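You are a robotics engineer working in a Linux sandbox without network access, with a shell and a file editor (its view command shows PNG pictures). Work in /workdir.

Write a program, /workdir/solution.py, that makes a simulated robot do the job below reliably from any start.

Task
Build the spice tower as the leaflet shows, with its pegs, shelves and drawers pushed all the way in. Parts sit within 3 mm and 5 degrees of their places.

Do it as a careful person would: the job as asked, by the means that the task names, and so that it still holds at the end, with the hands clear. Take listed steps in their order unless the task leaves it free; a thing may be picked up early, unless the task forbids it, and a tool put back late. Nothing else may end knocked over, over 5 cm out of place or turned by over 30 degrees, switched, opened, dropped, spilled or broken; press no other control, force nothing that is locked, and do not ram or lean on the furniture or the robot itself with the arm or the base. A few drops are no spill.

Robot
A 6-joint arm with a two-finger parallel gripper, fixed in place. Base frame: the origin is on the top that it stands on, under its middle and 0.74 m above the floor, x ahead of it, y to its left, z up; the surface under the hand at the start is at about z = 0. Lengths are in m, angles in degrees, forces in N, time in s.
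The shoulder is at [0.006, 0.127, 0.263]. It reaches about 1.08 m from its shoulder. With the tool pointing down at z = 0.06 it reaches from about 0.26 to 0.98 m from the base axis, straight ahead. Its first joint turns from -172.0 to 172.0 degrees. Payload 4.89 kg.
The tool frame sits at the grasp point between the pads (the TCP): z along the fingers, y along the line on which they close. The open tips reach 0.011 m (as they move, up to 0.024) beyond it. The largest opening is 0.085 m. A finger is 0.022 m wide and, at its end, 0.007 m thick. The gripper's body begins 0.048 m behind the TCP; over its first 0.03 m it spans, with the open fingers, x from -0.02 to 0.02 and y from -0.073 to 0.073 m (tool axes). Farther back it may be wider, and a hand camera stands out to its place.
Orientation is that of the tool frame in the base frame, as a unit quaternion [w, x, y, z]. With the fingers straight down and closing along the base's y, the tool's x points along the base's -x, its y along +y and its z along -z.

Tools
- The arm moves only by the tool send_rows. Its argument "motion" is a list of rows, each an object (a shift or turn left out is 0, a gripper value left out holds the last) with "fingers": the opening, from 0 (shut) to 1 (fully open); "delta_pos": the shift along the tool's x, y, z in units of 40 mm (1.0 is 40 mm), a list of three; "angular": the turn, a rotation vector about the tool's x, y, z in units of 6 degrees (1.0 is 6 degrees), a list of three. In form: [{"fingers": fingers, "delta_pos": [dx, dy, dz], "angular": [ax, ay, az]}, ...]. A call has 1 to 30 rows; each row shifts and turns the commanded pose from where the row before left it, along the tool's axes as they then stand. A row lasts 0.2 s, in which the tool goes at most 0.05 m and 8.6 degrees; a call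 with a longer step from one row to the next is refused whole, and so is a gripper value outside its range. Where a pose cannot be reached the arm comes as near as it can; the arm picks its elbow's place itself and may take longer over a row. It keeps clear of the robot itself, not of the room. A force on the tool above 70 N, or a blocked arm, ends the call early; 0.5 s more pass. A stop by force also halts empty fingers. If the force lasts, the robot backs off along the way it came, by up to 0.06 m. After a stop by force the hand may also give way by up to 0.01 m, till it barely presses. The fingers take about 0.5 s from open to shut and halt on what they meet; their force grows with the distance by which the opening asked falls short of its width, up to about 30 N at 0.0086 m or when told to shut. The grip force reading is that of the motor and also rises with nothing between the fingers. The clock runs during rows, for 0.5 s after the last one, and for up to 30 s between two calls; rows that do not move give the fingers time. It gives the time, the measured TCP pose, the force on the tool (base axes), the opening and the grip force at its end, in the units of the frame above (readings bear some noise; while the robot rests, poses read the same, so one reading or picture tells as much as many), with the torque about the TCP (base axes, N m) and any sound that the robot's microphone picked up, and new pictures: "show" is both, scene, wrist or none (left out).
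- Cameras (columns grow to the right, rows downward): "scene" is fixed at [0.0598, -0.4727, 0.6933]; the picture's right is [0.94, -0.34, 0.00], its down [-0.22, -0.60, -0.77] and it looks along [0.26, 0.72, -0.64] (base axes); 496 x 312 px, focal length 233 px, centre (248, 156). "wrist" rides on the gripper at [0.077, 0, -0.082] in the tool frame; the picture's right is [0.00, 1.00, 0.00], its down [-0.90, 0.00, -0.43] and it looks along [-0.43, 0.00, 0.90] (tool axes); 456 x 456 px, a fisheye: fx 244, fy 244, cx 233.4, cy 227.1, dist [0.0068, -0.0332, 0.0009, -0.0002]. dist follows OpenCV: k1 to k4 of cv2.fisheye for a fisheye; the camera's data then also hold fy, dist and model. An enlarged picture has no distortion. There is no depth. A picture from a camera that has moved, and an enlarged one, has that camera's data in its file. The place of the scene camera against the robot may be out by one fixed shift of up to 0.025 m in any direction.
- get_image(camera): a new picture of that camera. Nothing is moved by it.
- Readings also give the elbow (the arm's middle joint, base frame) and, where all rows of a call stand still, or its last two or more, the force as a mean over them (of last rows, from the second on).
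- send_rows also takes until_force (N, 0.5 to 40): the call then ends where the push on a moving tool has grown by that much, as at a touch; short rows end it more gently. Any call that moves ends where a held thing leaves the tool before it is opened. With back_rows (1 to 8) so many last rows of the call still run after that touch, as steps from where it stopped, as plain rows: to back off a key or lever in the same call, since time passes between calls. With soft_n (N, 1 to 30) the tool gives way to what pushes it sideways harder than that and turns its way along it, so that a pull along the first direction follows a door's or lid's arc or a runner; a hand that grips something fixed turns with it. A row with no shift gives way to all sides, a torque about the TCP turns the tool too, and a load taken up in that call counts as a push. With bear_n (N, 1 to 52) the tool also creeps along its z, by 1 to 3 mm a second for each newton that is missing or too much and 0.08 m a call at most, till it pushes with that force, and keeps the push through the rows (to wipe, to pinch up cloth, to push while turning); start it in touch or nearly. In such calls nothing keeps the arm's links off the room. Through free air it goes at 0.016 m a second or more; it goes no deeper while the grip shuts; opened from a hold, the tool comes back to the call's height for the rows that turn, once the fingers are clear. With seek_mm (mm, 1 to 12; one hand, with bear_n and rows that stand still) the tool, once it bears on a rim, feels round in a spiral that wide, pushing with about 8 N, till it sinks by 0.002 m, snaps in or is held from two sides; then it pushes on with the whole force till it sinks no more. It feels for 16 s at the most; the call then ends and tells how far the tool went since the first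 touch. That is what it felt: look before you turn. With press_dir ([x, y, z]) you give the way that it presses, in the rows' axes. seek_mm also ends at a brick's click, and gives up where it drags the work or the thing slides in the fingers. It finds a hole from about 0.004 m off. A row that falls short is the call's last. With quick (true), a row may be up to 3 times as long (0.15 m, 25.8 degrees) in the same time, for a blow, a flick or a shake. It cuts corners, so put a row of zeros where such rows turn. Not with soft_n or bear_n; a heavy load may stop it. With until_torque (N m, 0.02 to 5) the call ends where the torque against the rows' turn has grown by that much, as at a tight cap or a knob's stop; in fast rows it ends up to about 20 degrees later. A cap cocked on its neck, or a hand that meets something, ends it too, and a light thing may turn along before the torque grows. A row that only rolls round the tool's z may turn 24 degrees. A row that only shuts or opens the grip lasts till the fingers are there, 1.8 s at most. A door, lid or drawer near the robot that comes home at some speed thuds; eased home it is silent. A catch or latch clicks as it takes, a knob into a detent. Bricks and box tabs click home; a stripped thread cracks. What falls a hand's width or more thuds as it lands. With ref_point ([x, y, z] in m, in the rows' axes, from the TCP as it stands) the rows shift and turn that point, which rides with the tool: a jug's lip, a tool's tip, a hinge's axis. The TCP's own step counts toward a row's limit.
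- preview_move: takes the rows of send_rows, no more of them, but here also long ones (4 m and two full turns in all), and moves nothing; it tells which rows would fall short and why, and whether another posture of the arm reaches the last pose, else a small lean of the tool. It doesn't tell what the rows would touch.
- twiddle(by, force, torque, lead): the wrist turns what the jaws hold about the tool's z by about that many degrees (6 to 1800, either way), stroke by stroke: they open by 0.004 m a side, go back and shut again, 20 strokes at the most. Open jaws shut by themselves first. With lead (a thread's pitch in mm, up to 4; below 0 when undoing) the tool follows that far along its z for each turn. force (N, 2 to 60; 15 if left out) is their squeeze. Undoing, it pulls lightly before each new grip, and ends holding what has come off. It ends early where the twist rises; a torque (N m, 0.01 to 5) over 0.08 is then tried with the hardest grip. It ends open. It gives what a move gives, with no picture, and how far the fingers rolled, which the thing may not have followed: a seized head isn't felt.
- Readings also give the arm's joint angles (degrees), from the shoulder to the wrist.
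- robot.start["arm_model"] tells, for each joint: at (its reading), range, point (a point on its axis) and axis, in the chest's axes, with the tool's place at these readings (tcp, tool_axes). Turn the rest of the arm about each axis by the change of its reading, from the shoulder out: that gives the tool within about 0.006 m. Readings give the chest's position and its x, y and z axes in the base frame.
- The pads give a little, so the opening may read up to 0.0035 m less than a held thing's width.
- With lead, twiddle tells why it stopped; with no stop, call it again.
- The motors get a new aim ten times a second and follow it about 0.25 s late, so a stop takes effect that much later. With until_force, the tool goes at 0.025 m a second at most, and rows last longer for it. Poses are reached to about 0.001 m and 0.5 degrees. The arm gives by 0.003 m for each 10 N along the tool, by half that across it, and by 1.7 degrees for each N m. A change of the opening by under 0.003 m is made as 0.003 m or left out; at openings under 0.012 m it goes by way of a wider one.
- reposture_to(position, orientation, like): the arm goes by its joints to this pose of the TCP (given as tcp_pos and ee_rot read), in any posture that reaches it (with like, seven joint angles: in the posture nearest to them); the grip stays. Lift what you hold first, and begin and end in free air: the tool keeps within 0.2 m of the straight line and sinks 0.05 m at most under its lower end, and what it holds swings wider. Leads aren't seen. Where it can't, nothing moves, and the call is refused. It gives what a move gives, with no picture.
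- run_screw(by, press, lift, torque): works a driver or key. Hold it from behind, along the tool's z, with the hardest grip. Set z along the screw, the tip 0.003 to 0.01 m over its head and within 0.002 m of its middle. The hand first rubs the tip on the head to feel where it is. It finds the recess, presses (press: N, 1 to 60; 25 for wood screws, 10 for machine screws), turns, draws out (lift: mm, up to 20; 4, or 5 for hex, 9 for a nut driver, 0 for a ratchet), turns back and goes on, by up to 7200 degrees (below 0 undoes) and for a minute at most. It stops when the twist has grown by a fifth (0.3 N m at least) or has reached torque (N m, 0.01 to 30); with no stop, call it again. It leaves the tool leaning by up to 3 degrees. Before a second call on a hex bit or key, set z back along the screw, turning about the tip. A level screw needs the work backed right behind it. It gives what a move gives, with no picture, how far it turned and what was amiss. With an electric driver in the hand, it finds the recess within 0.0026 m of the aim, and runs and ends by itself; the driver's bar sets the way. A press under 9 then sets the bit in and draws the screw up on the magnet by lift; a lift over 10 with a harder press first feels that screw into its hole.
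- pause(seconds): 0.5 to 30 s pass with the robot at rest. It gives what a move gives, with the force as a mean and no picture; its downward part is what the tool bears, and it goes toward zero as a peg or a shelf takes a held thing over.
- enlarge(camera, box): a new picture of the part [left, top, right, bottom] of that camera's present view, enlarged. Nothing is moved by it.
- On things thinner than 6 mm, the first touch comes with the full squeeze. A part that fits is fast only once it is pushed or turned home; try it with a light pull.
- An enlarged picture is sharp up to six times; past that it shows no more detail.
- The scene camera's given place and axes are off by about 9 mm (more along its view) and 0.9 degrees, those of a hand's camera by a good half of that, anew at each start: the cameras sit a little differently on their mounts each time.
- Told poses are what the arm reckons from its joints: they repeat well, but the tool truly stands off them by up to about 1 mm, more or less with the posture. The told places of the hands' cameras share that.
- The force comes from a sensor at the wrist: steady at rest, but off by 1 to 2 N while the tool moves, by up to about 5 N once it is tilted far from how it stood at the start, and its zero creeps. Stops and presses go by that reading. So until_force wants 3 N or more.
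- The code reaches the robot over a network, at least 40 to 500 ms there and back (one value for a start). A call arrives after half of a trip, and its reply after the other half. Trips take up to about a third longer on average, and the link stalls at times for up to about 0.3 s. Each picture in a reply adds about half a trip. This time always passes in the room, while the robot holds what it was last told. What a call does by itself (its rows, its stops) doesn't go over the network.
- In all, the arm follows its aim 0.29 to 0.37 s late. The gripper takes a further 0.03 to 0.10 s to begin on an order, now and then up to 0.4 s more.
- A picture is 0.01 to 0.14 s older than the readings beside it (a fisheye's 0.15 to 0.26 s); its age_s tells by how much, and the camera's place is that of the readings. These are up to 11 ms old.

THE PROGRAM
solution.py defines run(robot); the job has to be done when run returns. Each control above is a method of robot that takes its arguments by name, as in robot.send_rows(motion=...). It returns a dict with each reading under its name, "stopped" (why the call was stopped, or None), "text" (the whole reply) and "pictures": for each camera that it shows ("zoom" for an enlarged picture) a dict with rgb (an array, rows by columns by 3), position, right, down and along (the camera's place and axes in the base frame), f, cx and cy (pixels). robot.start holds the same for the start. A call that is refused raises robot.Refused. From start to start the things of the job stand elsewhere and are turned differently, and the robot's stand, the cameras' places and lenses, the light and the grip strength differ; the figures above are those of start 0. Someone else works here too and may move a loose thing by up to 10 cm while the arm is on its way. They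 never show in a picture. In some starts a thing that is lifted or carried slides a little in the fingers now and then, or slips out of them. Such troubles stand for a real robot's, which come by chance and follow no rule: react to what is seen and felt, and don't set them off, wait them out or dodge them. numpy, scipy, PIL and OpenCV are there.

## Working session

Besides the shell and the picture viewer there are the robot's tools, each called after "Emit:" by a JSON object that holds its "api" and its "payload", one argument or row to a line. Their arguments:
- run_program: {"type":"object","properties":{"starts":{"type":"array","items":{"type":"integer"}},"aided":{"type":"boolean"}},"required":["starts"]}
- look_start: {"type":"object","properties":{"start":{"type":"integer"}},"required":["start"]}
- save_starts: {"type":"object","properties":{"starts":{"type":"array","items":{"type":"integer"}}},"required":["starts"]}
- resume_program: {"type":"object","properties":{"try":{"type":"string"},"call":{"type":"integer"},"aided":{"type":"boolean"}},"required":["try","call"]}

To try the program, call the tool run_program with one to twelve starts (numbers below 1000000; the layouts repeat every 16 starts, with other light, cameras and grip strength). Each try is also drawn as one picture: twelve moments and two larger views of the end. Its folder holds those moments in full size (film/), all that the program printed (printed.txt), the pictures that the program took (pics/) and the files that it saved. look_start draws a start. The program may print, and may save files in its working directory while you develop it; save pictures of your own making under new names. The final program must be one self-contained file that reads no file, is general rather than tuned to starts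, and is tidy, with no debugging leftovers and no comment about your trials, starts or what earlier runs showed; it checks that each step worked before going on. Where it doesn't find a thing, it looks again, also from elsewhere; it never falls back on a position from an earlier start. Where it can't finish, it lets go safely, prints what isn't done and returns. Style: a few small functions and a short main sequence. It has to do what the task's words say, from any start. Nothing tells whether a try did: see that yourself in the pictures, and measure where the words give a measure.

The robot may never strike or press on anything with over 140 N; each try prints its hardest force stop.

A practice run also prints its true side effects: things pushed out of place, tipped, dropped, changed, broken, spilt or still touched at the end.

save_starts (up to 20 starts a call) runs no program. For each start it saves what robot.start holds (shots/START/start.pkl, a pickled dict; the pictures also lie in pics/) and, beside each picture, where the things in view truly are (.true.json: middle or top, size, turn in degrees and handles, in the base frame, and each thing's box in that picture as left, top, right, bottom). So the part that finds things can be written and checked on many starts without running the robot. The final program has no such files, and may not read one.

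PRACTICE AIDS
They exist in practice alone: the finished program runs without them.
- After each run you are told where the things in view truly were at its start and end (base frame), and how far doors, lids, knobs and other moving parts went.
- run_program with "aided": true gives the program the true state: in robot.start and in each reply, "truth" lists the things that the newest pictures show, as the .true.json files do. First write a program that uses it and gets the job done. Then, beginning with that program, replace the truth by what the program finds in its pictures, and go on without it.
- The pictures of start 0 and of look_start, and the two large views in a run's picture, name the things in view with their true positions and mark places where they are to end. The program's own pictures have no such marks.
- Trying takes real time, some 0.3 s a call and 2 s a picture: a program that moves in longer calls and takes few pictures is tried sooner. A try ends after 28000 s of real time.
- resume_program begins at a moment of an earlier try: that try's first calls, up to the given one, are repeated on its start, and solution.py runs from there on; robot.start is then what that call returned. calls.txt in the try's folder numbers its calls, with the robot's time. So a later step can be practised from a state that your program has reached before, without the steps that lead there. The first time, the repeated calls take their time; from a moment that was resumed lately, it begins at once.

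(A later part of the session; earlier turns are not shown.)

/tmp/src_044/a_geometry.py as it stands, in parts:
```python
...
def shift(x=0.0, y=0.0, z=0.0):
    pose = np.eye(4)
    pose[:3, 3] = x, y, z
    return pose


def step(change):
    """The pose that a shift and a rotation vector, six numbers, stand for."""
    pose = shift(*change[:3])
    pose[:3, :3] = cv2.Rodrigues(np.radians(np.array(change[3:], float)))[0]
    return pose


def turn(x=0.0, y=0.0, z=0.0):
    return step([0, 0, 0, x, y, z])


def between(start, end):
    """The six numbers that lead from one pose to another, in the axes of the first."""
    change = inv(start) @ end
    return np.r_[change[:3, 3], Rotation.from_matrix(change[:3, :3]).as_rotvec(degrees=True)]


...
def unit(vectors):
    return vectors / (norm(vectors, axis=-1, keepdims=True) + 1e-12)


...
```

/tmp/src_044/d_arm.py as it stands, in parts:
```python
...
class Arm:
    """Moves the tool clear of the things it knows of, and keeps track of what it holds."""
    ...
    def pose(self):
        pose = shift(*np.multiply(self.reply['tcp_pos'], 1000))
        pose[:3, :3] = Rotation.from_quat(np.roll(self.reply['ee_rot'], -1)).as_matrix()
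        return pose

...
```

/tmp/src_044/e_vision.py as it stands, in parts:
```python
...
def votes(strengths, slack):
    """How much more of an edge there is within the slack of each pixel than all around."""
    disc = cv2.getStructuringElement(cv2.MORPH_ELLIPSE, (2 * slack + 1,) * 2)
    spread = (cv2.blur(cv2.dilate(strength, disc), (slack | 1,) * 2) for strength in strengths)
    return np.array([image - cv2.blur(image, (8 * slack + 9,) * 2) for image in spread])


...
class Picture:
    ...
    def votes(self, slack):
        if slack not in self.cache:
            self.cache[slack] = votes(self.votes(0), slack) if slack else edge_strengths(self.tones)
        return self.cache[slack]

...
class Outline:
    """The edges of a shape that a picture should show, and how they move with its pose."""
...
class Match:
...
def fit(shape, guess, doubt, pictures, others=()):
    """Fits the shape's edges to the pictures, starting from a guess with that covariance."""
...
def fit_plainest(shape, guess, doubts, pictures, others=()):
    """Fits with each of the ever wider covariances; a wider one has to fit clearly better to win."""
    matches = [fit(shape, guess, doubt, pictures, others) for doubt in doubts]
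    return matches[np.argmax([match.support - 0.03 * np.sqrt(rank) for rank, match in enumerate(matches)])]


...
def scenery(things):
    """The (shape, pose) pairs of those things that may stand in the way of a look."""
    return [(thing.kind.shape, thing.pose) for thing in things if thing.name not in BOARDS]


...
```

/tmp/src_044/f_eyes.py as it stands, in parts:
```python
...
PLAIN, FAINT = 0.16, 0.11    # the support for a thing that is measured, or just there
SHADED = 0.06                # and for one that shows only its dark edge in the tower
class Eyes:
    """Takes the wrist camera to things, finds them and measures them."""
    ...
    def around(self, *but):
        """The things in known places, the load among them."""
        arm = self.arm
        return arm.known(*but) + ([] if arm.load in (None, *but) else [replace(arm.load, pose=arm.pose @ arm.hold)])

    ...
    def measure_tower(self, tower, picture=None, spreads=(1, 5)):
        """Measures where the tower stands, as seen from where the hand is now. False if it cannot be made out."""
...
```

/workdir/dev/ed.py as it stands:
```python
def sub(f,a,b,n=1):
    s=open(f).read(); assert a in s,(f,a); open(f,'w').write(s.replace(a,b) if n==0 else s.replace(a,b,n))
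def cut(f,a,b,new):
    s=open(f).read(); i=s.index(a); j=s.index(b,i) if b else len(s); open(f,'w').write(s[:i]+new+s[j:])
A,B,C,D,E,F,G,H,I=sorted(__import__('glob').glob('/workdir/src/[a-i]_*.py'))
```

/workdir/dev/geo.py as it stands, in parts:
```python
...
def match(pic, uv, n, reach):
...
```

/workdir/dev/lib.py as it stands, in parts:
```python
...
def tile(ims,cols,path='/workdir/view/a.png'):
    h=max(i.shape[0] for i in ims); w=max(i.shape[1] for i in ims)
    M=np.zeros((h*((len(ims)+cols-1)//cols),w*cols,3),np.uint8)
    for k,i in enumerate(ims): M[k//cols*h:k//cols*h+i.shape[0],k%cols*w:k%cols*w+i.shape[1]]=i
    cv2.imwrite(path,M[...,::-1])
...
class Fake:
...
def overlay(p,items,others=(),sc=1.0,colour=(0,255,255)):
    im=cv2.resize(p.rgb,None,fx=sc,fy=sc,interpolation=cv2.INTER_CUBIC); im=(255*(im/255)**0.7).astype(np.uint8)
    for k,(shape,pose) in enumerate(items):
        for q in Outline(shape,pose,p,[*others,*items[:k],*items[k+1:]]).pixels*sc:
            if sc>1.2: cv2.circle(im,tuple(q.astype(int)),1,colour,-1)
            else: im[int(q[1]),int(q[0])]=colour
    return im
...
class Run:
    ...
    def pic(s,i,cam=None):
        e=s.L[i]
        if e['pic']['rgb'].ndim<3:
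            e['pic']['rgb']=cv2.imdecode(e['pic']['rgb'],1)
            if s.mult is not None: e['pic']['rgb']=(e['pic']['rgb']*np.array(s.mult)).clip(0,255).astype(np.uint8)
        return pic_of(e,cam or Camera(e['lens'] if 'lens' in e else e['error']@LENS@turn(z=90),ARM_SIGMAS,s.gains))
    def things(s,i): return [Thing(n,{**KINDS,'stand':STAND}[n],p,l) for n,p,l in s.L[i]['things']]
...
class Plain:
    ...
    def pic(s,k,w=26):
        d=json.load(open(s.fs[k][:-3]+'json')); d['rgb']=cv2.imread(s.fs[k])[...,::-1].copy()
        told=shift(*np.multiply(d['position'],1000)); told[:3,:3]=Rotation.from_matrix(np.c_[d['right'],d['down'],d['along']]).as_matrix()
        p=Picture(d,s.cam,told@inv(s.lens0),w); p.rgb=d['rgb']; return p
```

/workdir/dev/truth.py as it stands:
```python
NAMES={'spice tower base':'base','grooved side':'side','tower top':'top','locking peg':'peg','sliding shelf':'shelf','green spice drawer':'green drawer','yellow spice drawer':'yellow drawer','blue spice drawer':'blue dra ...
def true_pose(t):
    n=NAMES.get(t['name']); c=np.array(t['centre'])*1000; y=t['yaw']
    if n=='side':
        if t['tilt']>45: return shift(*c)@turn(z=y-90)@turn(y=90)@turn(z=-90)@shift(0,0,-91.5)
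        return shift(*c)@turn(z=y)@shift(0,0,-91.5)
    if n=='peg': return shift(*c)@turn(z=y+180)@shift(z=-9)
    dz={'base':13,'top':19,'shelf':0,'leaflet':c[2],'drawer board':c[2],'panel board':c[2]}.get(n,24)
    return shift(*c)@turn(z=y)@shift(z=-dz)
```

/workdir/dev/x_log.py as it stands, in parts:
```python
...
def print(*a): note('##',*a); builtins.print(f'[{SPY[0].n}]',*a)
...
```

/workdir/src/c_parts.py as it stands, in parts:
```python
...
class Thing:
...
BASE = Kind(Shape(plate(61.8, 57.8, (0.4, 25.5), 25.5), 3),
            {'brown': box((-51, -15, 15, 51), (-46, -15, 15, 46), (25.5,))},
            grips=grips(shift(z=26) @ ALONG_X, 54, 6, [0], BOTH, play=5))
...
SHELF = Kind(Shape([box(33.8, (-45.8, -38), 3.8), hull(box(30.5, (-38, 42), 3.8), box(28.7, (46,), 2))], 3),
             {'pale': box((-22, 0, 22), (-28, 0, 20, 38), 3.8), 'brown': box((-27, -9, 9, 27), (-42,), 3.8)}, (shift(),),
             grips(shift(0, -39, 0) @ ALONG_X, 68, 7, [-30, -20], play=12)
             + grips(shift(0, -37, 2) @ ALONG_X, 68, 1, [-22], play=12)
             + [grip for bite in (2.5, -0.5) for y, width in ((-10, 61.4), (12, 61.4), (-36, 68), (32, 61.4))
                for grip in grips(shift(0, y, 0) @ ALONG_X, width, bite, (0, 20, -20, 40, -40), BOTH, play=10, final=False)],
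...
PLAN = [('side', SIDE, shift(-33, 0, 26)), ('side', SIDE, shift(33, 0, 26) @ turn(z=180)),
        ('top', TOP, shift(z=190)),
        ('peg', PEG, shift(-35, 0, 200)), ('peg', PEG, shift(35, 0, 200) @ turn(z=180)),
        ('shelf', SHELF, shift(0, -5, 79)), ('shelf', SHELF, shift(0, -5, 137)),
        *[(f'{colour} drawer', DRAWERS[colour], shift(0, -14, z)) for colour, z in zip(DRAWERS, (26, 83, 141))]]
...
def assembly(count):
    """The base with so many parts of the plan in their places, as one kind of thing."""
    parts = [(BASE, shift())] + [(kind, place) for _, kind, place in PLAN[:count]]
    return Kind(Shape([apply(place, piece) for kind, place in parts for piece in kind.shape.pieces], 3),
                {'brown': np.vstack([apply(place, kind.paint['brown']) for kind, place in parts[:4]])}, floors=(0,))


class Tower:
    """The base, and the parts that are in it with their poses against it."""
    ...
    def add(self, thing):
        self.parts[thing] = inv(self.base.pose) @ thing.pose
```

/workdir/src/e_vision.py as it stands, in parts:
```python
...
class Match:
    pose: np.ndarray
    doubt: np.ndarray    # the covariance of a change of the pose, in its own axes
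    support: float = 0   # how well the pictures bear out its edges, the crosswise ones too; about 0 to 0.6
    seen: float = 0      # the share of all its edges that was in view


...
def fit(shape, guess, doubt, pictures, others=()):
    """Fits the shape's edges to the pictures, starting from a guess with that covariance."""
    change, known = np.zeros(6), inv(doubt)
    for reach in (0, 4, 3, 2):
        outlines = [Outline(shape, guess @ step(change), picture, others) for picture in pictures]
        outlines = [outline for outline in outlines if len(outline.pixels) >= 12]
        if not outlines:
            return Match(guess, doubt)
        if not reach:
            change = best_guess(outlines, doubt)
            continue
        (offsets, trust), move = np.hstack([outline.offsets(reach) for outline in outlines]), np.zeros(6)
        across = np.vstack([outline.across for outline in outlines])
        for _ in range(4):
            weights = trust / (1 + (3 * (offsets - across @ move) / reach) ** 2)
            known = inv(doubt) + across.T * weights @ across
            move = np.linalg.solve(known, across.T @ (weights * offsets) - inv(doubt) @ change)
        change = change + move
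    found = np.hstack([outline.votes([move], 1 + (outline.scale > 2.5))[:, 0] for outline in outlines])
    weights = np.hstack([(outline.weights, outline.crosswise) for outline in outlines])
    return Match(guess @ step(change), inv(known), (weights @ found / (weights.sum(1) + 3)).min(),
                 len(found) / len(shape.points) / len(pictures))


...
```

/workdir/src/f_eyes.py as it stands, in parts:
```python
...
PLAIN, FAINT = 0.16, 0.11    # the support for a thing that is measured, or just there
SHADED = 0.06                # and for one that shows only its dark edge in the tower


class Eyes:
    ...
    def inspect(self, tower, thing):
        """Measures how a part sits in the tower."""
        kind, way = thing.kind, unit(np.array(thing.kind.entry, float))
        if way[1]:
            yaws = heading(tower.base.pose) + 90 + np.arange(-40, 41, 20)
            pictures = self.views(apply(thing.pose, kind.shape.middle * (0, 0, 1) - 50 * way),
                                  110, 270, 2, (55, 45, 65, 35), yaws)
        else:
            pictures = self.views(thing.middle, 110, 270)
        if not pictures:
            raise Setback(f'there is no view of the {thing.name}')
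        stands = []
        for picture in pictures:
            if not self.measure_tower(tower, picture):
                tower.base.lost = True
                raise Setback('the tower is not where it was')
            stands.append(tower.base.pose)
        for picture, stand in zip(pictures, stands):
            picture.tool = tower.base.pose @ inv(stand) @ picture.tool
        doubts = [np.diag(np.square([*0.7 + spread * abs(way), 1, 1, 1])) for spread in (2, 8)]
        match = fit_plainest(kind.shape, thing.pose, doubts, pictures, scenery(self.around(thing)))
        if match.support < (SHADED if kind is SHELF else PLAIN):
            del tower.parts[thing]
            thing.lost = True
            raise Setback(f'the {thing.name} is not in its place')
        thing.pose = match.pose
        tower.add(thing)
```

View /workdir/view/a.png

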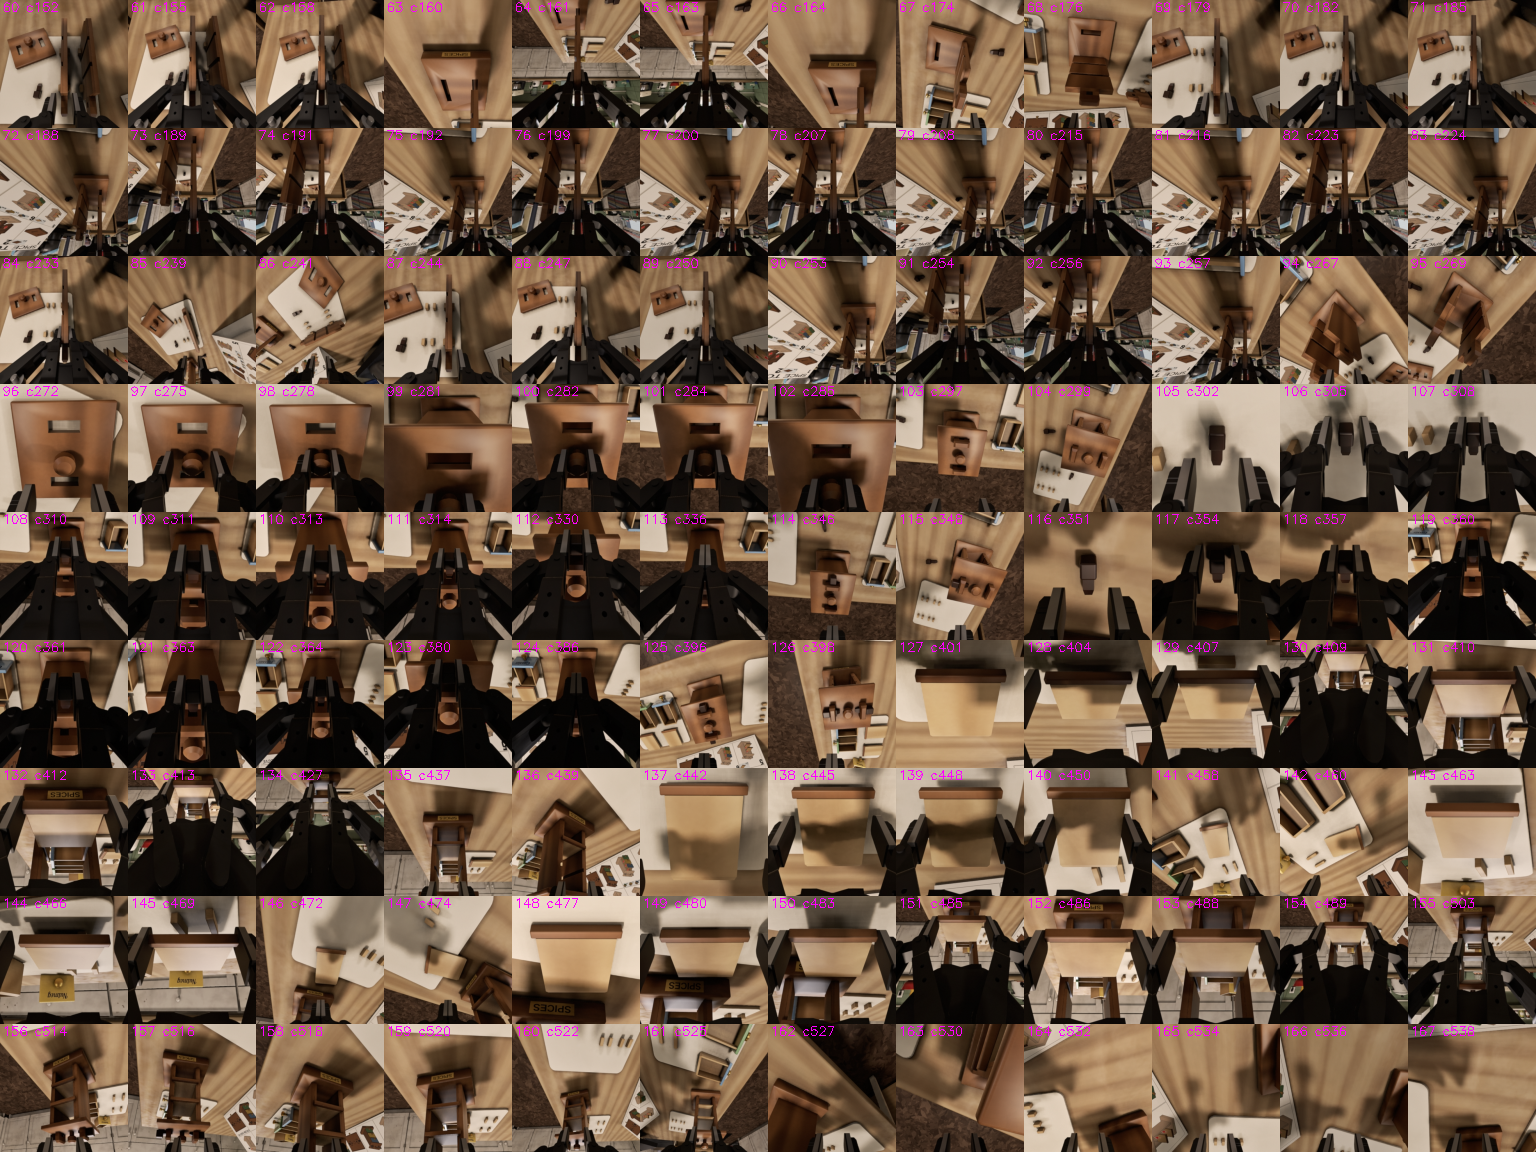

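View /workdir/runs/044_start128/film.png

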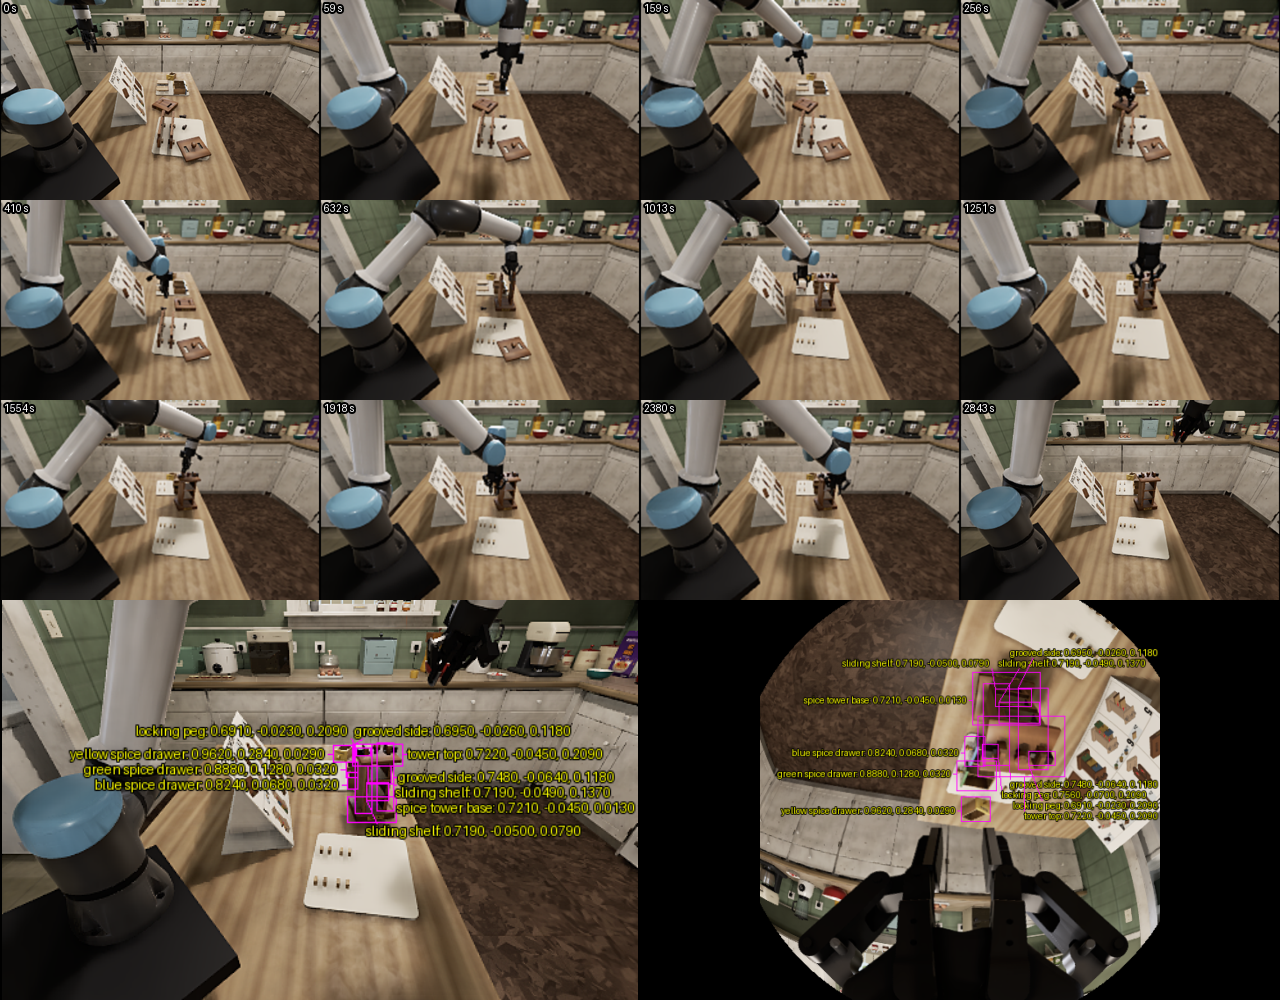

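```bash
cd /workdir && cat > dev/t58.py <<'E'
exec(open('/workdir/dev/lib.py').read())
R=Plain('044_start128',(617,32,-81)); print(R.misfit); ims=[]
site=shift(721,-45)@turn(z=-36)
def inspect(R,ks,site,done,n,w=26,show=True):
    base=Thing('base',BASE,site); tower=Tower(base); R.arm.things=[base]
    for name,kind,place in PLAN[:n+1]:
        t=Thing(name,kind,site@place); R.arm.things.append(t); tower.add(t)
    tower.done=done; P=[R.pic(k,w) for k in ks]; stands=[]
    for p in P:
        ok=R.eyes.measure_tower(tower,p); stands.append(tower.base.pose); print('tower',ok,between(site,tower.base.pose))
    for p,s in zip(P,stands): p.tool=tower.base.pose@inv(s)@p.tool
    way=unit(np.array(kind.entry,float)); others=scenery(R.eyes.around(t)); seat=t.pose
    for sp in (2,8):
        m=fit(kind.shape,seat,np.diag(np.square([*0.7+sp*abs(way),1,1,1])),P,others); print(sp,round(m.support,3),round(m.seen,2),between(seat,m.pose))
    for p in P:
        o=Outline(kind.shape,m.pose,p,others); v=o.votes([np.zeros(6)],1)[:,0]; print('  n',len(v),'all',(o.weights@v/(o.weights.sum()+3)).round(2),'cross',(o.crosswise@v/(o.crosswise.sum()+3)).round(2),o.crosswise.sum().round())
        if show: ims.append(overlay(p,[(kind.shape,m.pose)],others,sc=1.3))
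    return P,tower,t
if __name__=='__main__':
    inspect(R,(135,136),site,5,5); inspect(R,(156,157),site,6,6)
    tile(ims[2:]+[cv2.resize(R.pic(k).rgb,None,fx=1.3,fy=1.3) for k in (156,157)],2)
E
python3 dev/t58.py
```

```text
0.8793784600033181
tower False [ 0.  0.  0.  0.  0. -0.]
tower True [-6.75 -8.71 -0.92 -0.15  0.07 -8.64]
2 0.212 0.31 [ 0.22 -0.23 -0.55 -1.15  0.28  0.12]
8 0.212 0.31 [ 0.22 -0.24 -0.52 -1.11  0.27  0.13]
  n 91 all 0.11 cross 0.03 12.0
  n 64 all 0.4 cross 0.34 13.0
tower True [ 0.55 -0.14 -0.8  -0.16 -0.02  0.03]
tower True [ 0.12 -0.6  -0.89 -0.13 -0.04  0.16]
2 0.075 0.32 [ 0.16  0.38  0.18 -0.11  0.08  0.11]
8 0.032 0.32 [ 0.18  0.44  0.15 -0.11  0.09  0.13]
  n 72 all 0.38 cross 0.1 13.0
  n 95 all 0.4 cross -0.06 10.0
```

View /workdir/view/a.png

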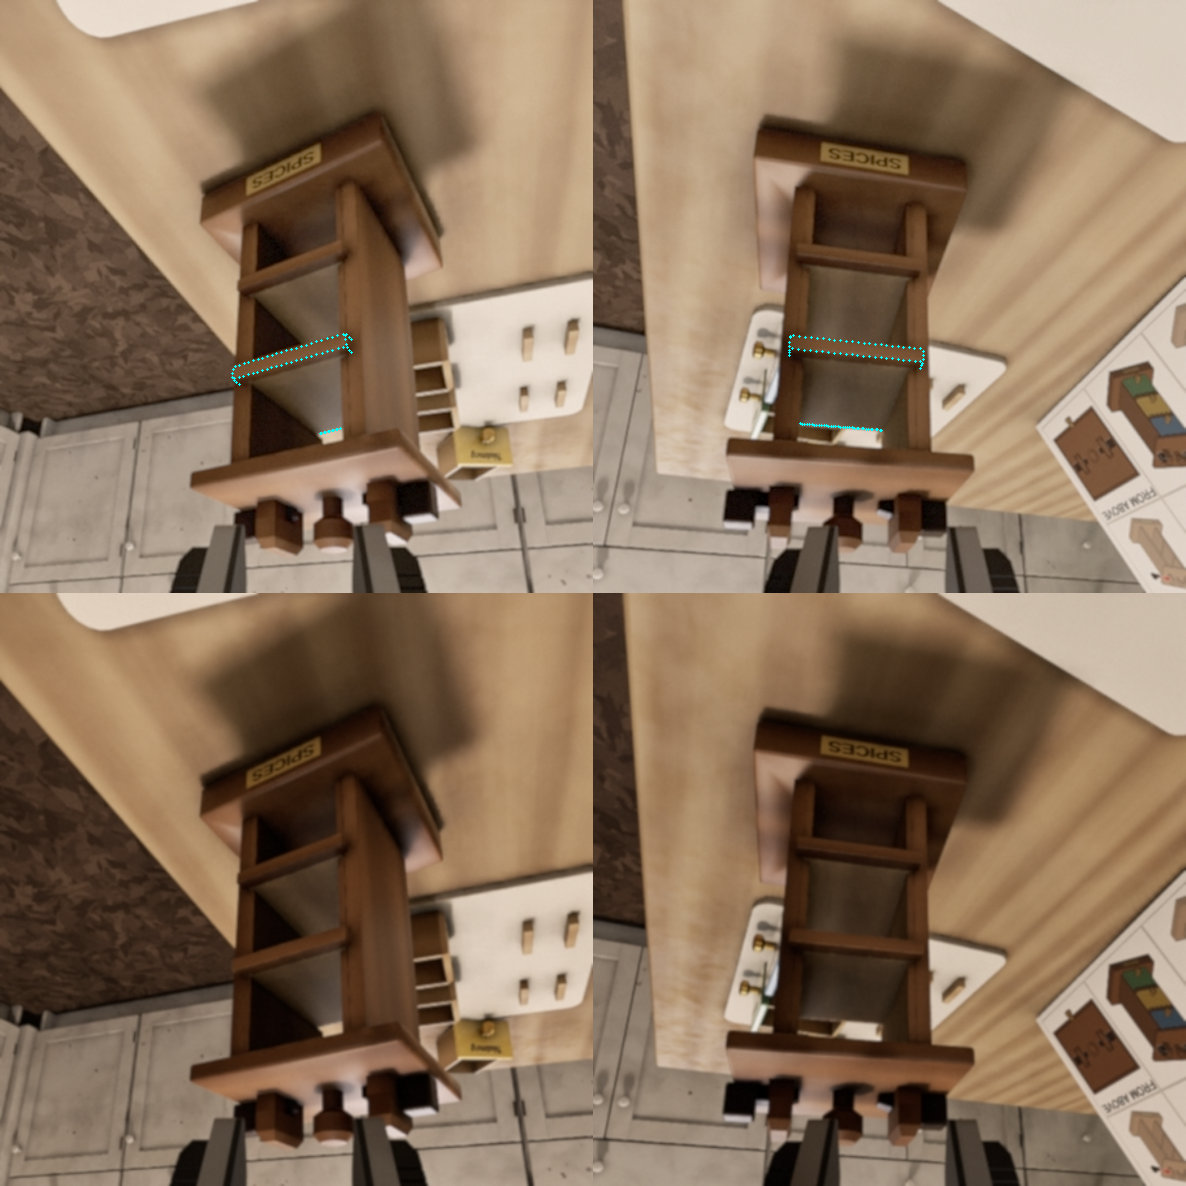

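```bash
cd /workdir && python3 - <<'E'
exec(open('dev/ed.py').read())
sub(E,"""    seen: float = 0      # the share""","""    overall: float = 0   # the same without regard to the crosswise ones
    seen: float = 0      # the share""")
sub(E,"""    return Match(guess @ step(change), inv(known), (weights @ found / (weights.sum(1) + 3)).min(),
                 len(found) / len(shape.points) / len(pictures))""","""    supports = weights @ found / (weights.sum(1) + 3)
    return Match(guess @ step(change), inv(known), supports.min(), supports[0], len(found) / len(shape.points) / len(pictures))""")
sub(F,"""SHADED = 0.06                # and for one that shows only its dark edge in the tower
""","")
sub(F,"""        if match.support < (SHADED if kind is SHELF else PLAIN):
""","""        if (match.overall if kind is SHELF else match.support) < PLAIN:    # a shelf's ends hardly show against the sides
""")
E
cat > dev/t59.py <<'E'
exec(open('/workdir/dev/lib.py').read())
import os
# logged runs: shelf inspections, present and (for the upper one at the lower one's inspection) absent
for d in sorted(glob.glob('/workdir/runs/03[4-7]_start*'))[-14:]:
    if not os.path.exists(d+'/log.pkl'): continue
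    R=Run(d.split('/')[-1]); out=[]; idx=[i for i,e in enumerate(R.L) if e['tag']=='inspect' and e['done'] in (5,6)]
    for i in idx[::2]:
        if i+1 not in idx: continue
        T=R.things(i); base=[t for t in T if t.kind is BASE][0]; done=R.L[i]['done']; site=base.pose
        arm=Arm(Fake(0)); eyes=Eyes(arm); tower=Tower(base); arm.things=[base]
        for name,kind,place in PLAN[:done+1]: t=Thing(name,kind,site@place); arm.things.append(t); tower.add(t)
        tower.done=done; P=[R.pic(k) for k in (i,i+1)]; st=[]
        for p in P: eyes.measure_tower(tower,p); st.append(tower.base.pose)
        for p,s in zip(P,st): p.tool=tower.base.pose@inv(s)@p.tool
        D=[np.diag(np.square([.7,.7+sp,.7,1,1,1])) for sp in (2,8)]
        m=fit_plainest(SHELF.shape,t.pose,D,P,scenery(eyes.around(t))); out.append(f'in{done}:{m.overall:.2f}/{m.support:.2f}')
        if done==5: m=fit_plainest(SHELF.shape,tower.base.pose@PLAN[6][2],D,P,scenery(eyes.around())); out.append(f'ABSENT:{m.overall:.2f}/{m.support:.2f}')
    print(d[-11:],*out,flush=True)
E
(python3 dev/t59.py > /tmp/o1.txt 2>&1 &) ; cat > dev/t60.py <<'E'
exec(open('/workdir/dev/lib.py').read())
R=Plain('044_start128',(617,32,-81)); site=shift(714,-54)@turn(z=-44.6); ims=[]
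for k,w in ((133,68),(134,26),(135,26),(136,26),(146,26),(147,26),(148,80),(149,80),(150,68),(151,68),(154,68),(155,26)):
    p=R.pic(k,w); ims.append(cv2.resize(overlay(p,[(assembly(6).shape,site)],sc=1),(380,380))); cv2.putText(ims[-1],str(k),(4,16),0,.6,(255,0,0),2)
tile(ims,4)
E
python3 dev/t60.py; sleep 20; cat /tmp/o1.txt
```

```text
034_start82 in5:0.50/0.31 ABSENT:0.00/0.00 in6:0.49/0.35
034_start83
034_start84 in5:0.49/0.32 ABSENT:0.03/0.02 in6:0.44/0.33
034_start85 in5:0.39/0.27 ABSENT:0.14/0.14 in6:0.30/0.27
034_start86 in5:0.42/0.30 ABSENT:0.03/0.03 in6:0.39/0.37
034_start87
034_start88 in5:0.45/0.38 ABSENT:0.03/0.03 in6:0.38/0.35
036_start84
037_start89 in5:0.44/0.37 ABSENT:0.03/0.03 in6:0.37/0.33
037_start91 in5:0.44/0.31 ABSENT:0.02/0.02 in6:0.38/0.29
037_start92 in5:0.36/0.18 ABSENT:-0.01/-0.01 in6:0.30/0.24
037_start93 in5:0.50/0.27 ABSENT:0.13/0.13 in6:0.48/0.22
037_start94 in5:0.51/0.34 ABSENT:0.07/0.03 in6:0.47/0.25
```

View /workdir/view/a.png

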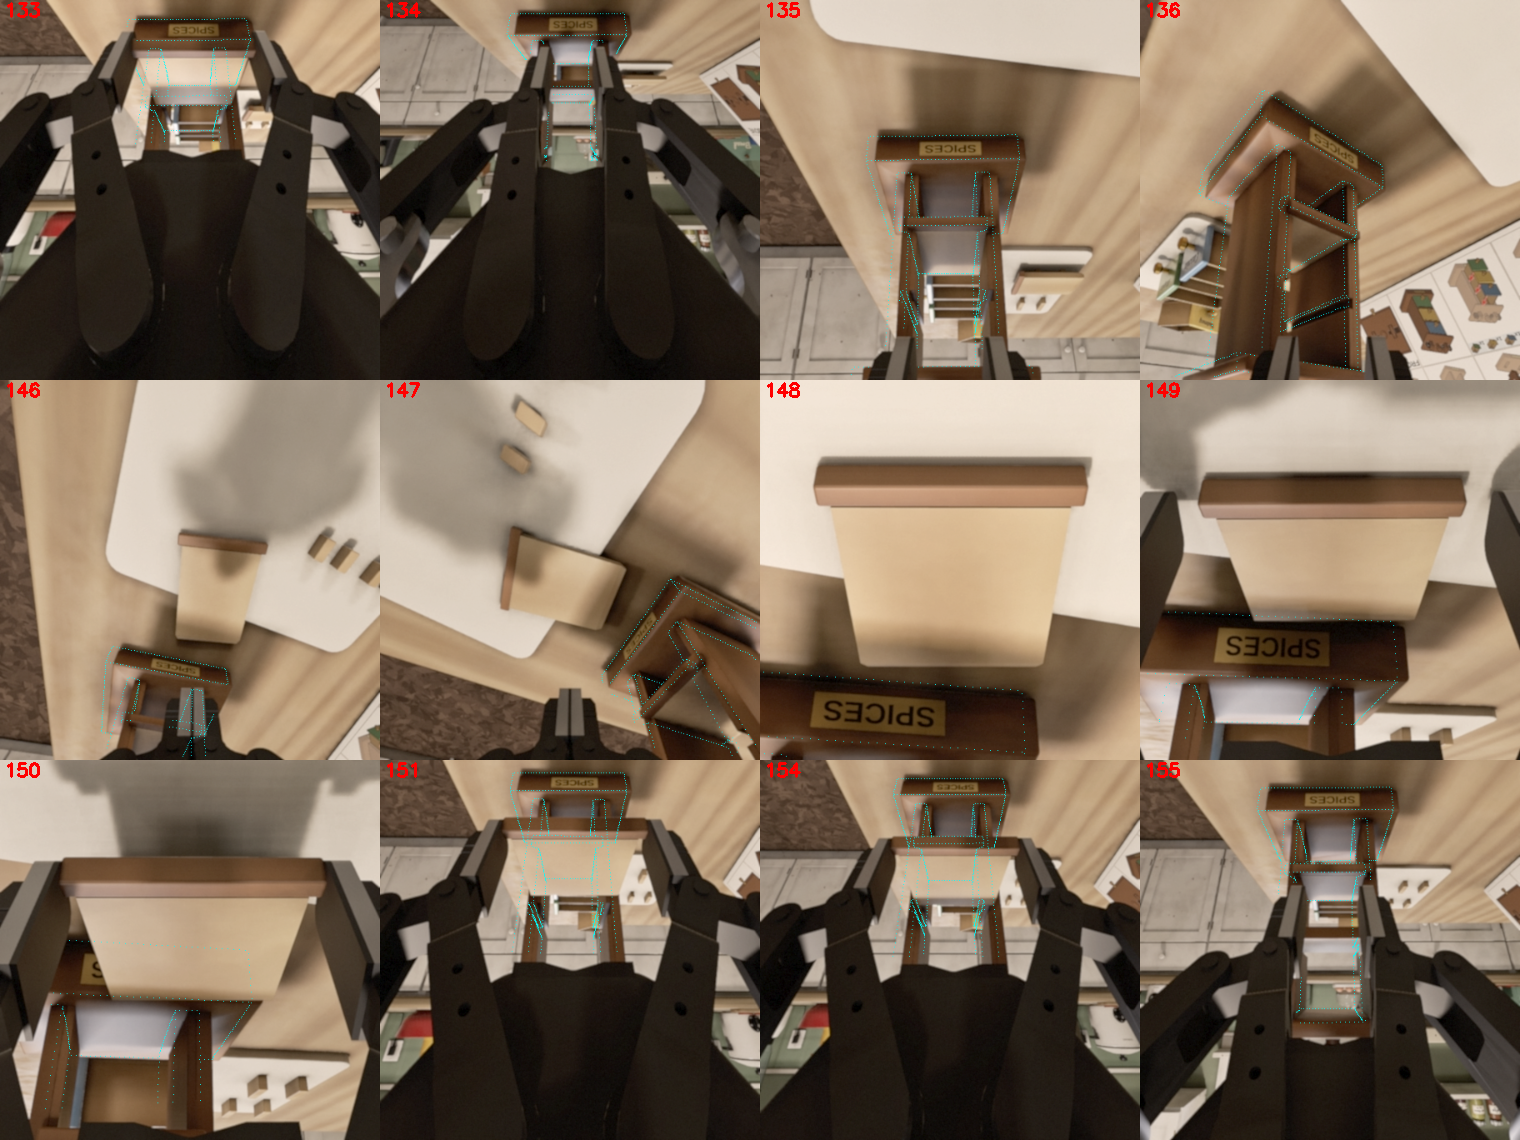

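```bash
cd /workdir && ls src dev runs | head -150 && wc -l src/*.py && diff -r src /tmp/src_044
```

```text
dev:
E5.npy
arm0.py
base0.py
build.sh
bundle.py
e1.py
ed.py
errors.pkl
geo.py
h1.py
h2.py
h3.py
h4.py
h_job_old.py
holds.py
leaf.py
lib.py
lights.py
lights2.py
m.py
meas2.py
measure.py
mkcache.py
mont.py
mounts.pkl
mounts2.pkl
moves.py
probe.py
r.sh
resume.py
sheet.py
show.py
show2.py
slides.py
snap.py
spots.py
sum.py
surv.py
t1.py
t10.py
t11.py
t12.py
t2.py
t3.py
t4.py
t40.py
t41.py
t42.py
t43.py
t44.py
t45.py
t46.py
t47.py
t48.py
t49.py
t5.py
t50.py
t51.py
t52.py
t53.py
t54.py
t55.py
t56.py
t57.py
t58.py
t59.py
t6.py
t60.py
t7.py
t8.py
t9.py
tints.py
towers.py
truth.py
v1.py
v10.py
v2.py
v3.py
v4.py
v5.py
v6.py
v7.py
v8.py
v9.py
w1.py
w10.py
w11.py
w12.py
w13.py
w14.py
w15.py
w16.py
w2.py
w20.py
w21.py
w22.py
w23.py
w3.py
w4.py
w5.py
w6.py
w7.py
w8.py
w9.py
wides.py
x_cache.py
x_collect.py
x_drop.py
x_indrawer.py
x_layouts.py
x_log.py
x_peg.py
x_pegwin.py
x_phys.py
x_pivot.py
x_settle.py
x_state.py
x_survey.py
x_touch.py

runs:
002_start1
003_start5
004_start5
005_start5
006_start5
007_start5
008_start5
009_start0
009_start1
010_start0
010_start1
010_start2
010_start3
011_start20
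011_start21
011_start22
011_start23
011_start24
011_start25
011_start26
011_start27
011_start28
011_start29
011_start30
011_start31
012_start14
012_start4
013_start14
   161 src/a_geometry.py
    73 src/b_hand.py
   205 src/c_parts.py
   259 src/d_arm.py
   429 src/e_vision.py
   213 src/f_eyes.py
   254 src/g_plan.py
   161 src/h_handling.py
   260 src/i_job.py
  2015 total
diff -r src/e_vision.py /tmp/src_044/e_vision.py
176d175
<     overall: float = 0   # the same without regard to the crosswise ones
217,218c216,217
<     supports = weights @ found / (weights.sum(1) + 3)
<     return Match(guess @ step(change), inv(known), supports.min(), supports[0], len(found) / len(shape.points) / len(pictures))
---
>     return Match(guess @ step(change), inv(known), (weights @ found / (weights.sum(1) + 3)).min(),
>                  len(found) / len(shape.points) / len(pictures))
diff -r src/f_eyes.py /tmp/src_044/f_eyes.py
7a8
> SHADED = 0.06                # and for one that shows only its dark edge in the tower
208c209
<         if (match.overall if kind is SHELF else match.support) < PLAIN:    # a shelf's ends hardly show against the sides
---
>         if match.support < (SHADED if kind is SHELF else PLAIN):
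```

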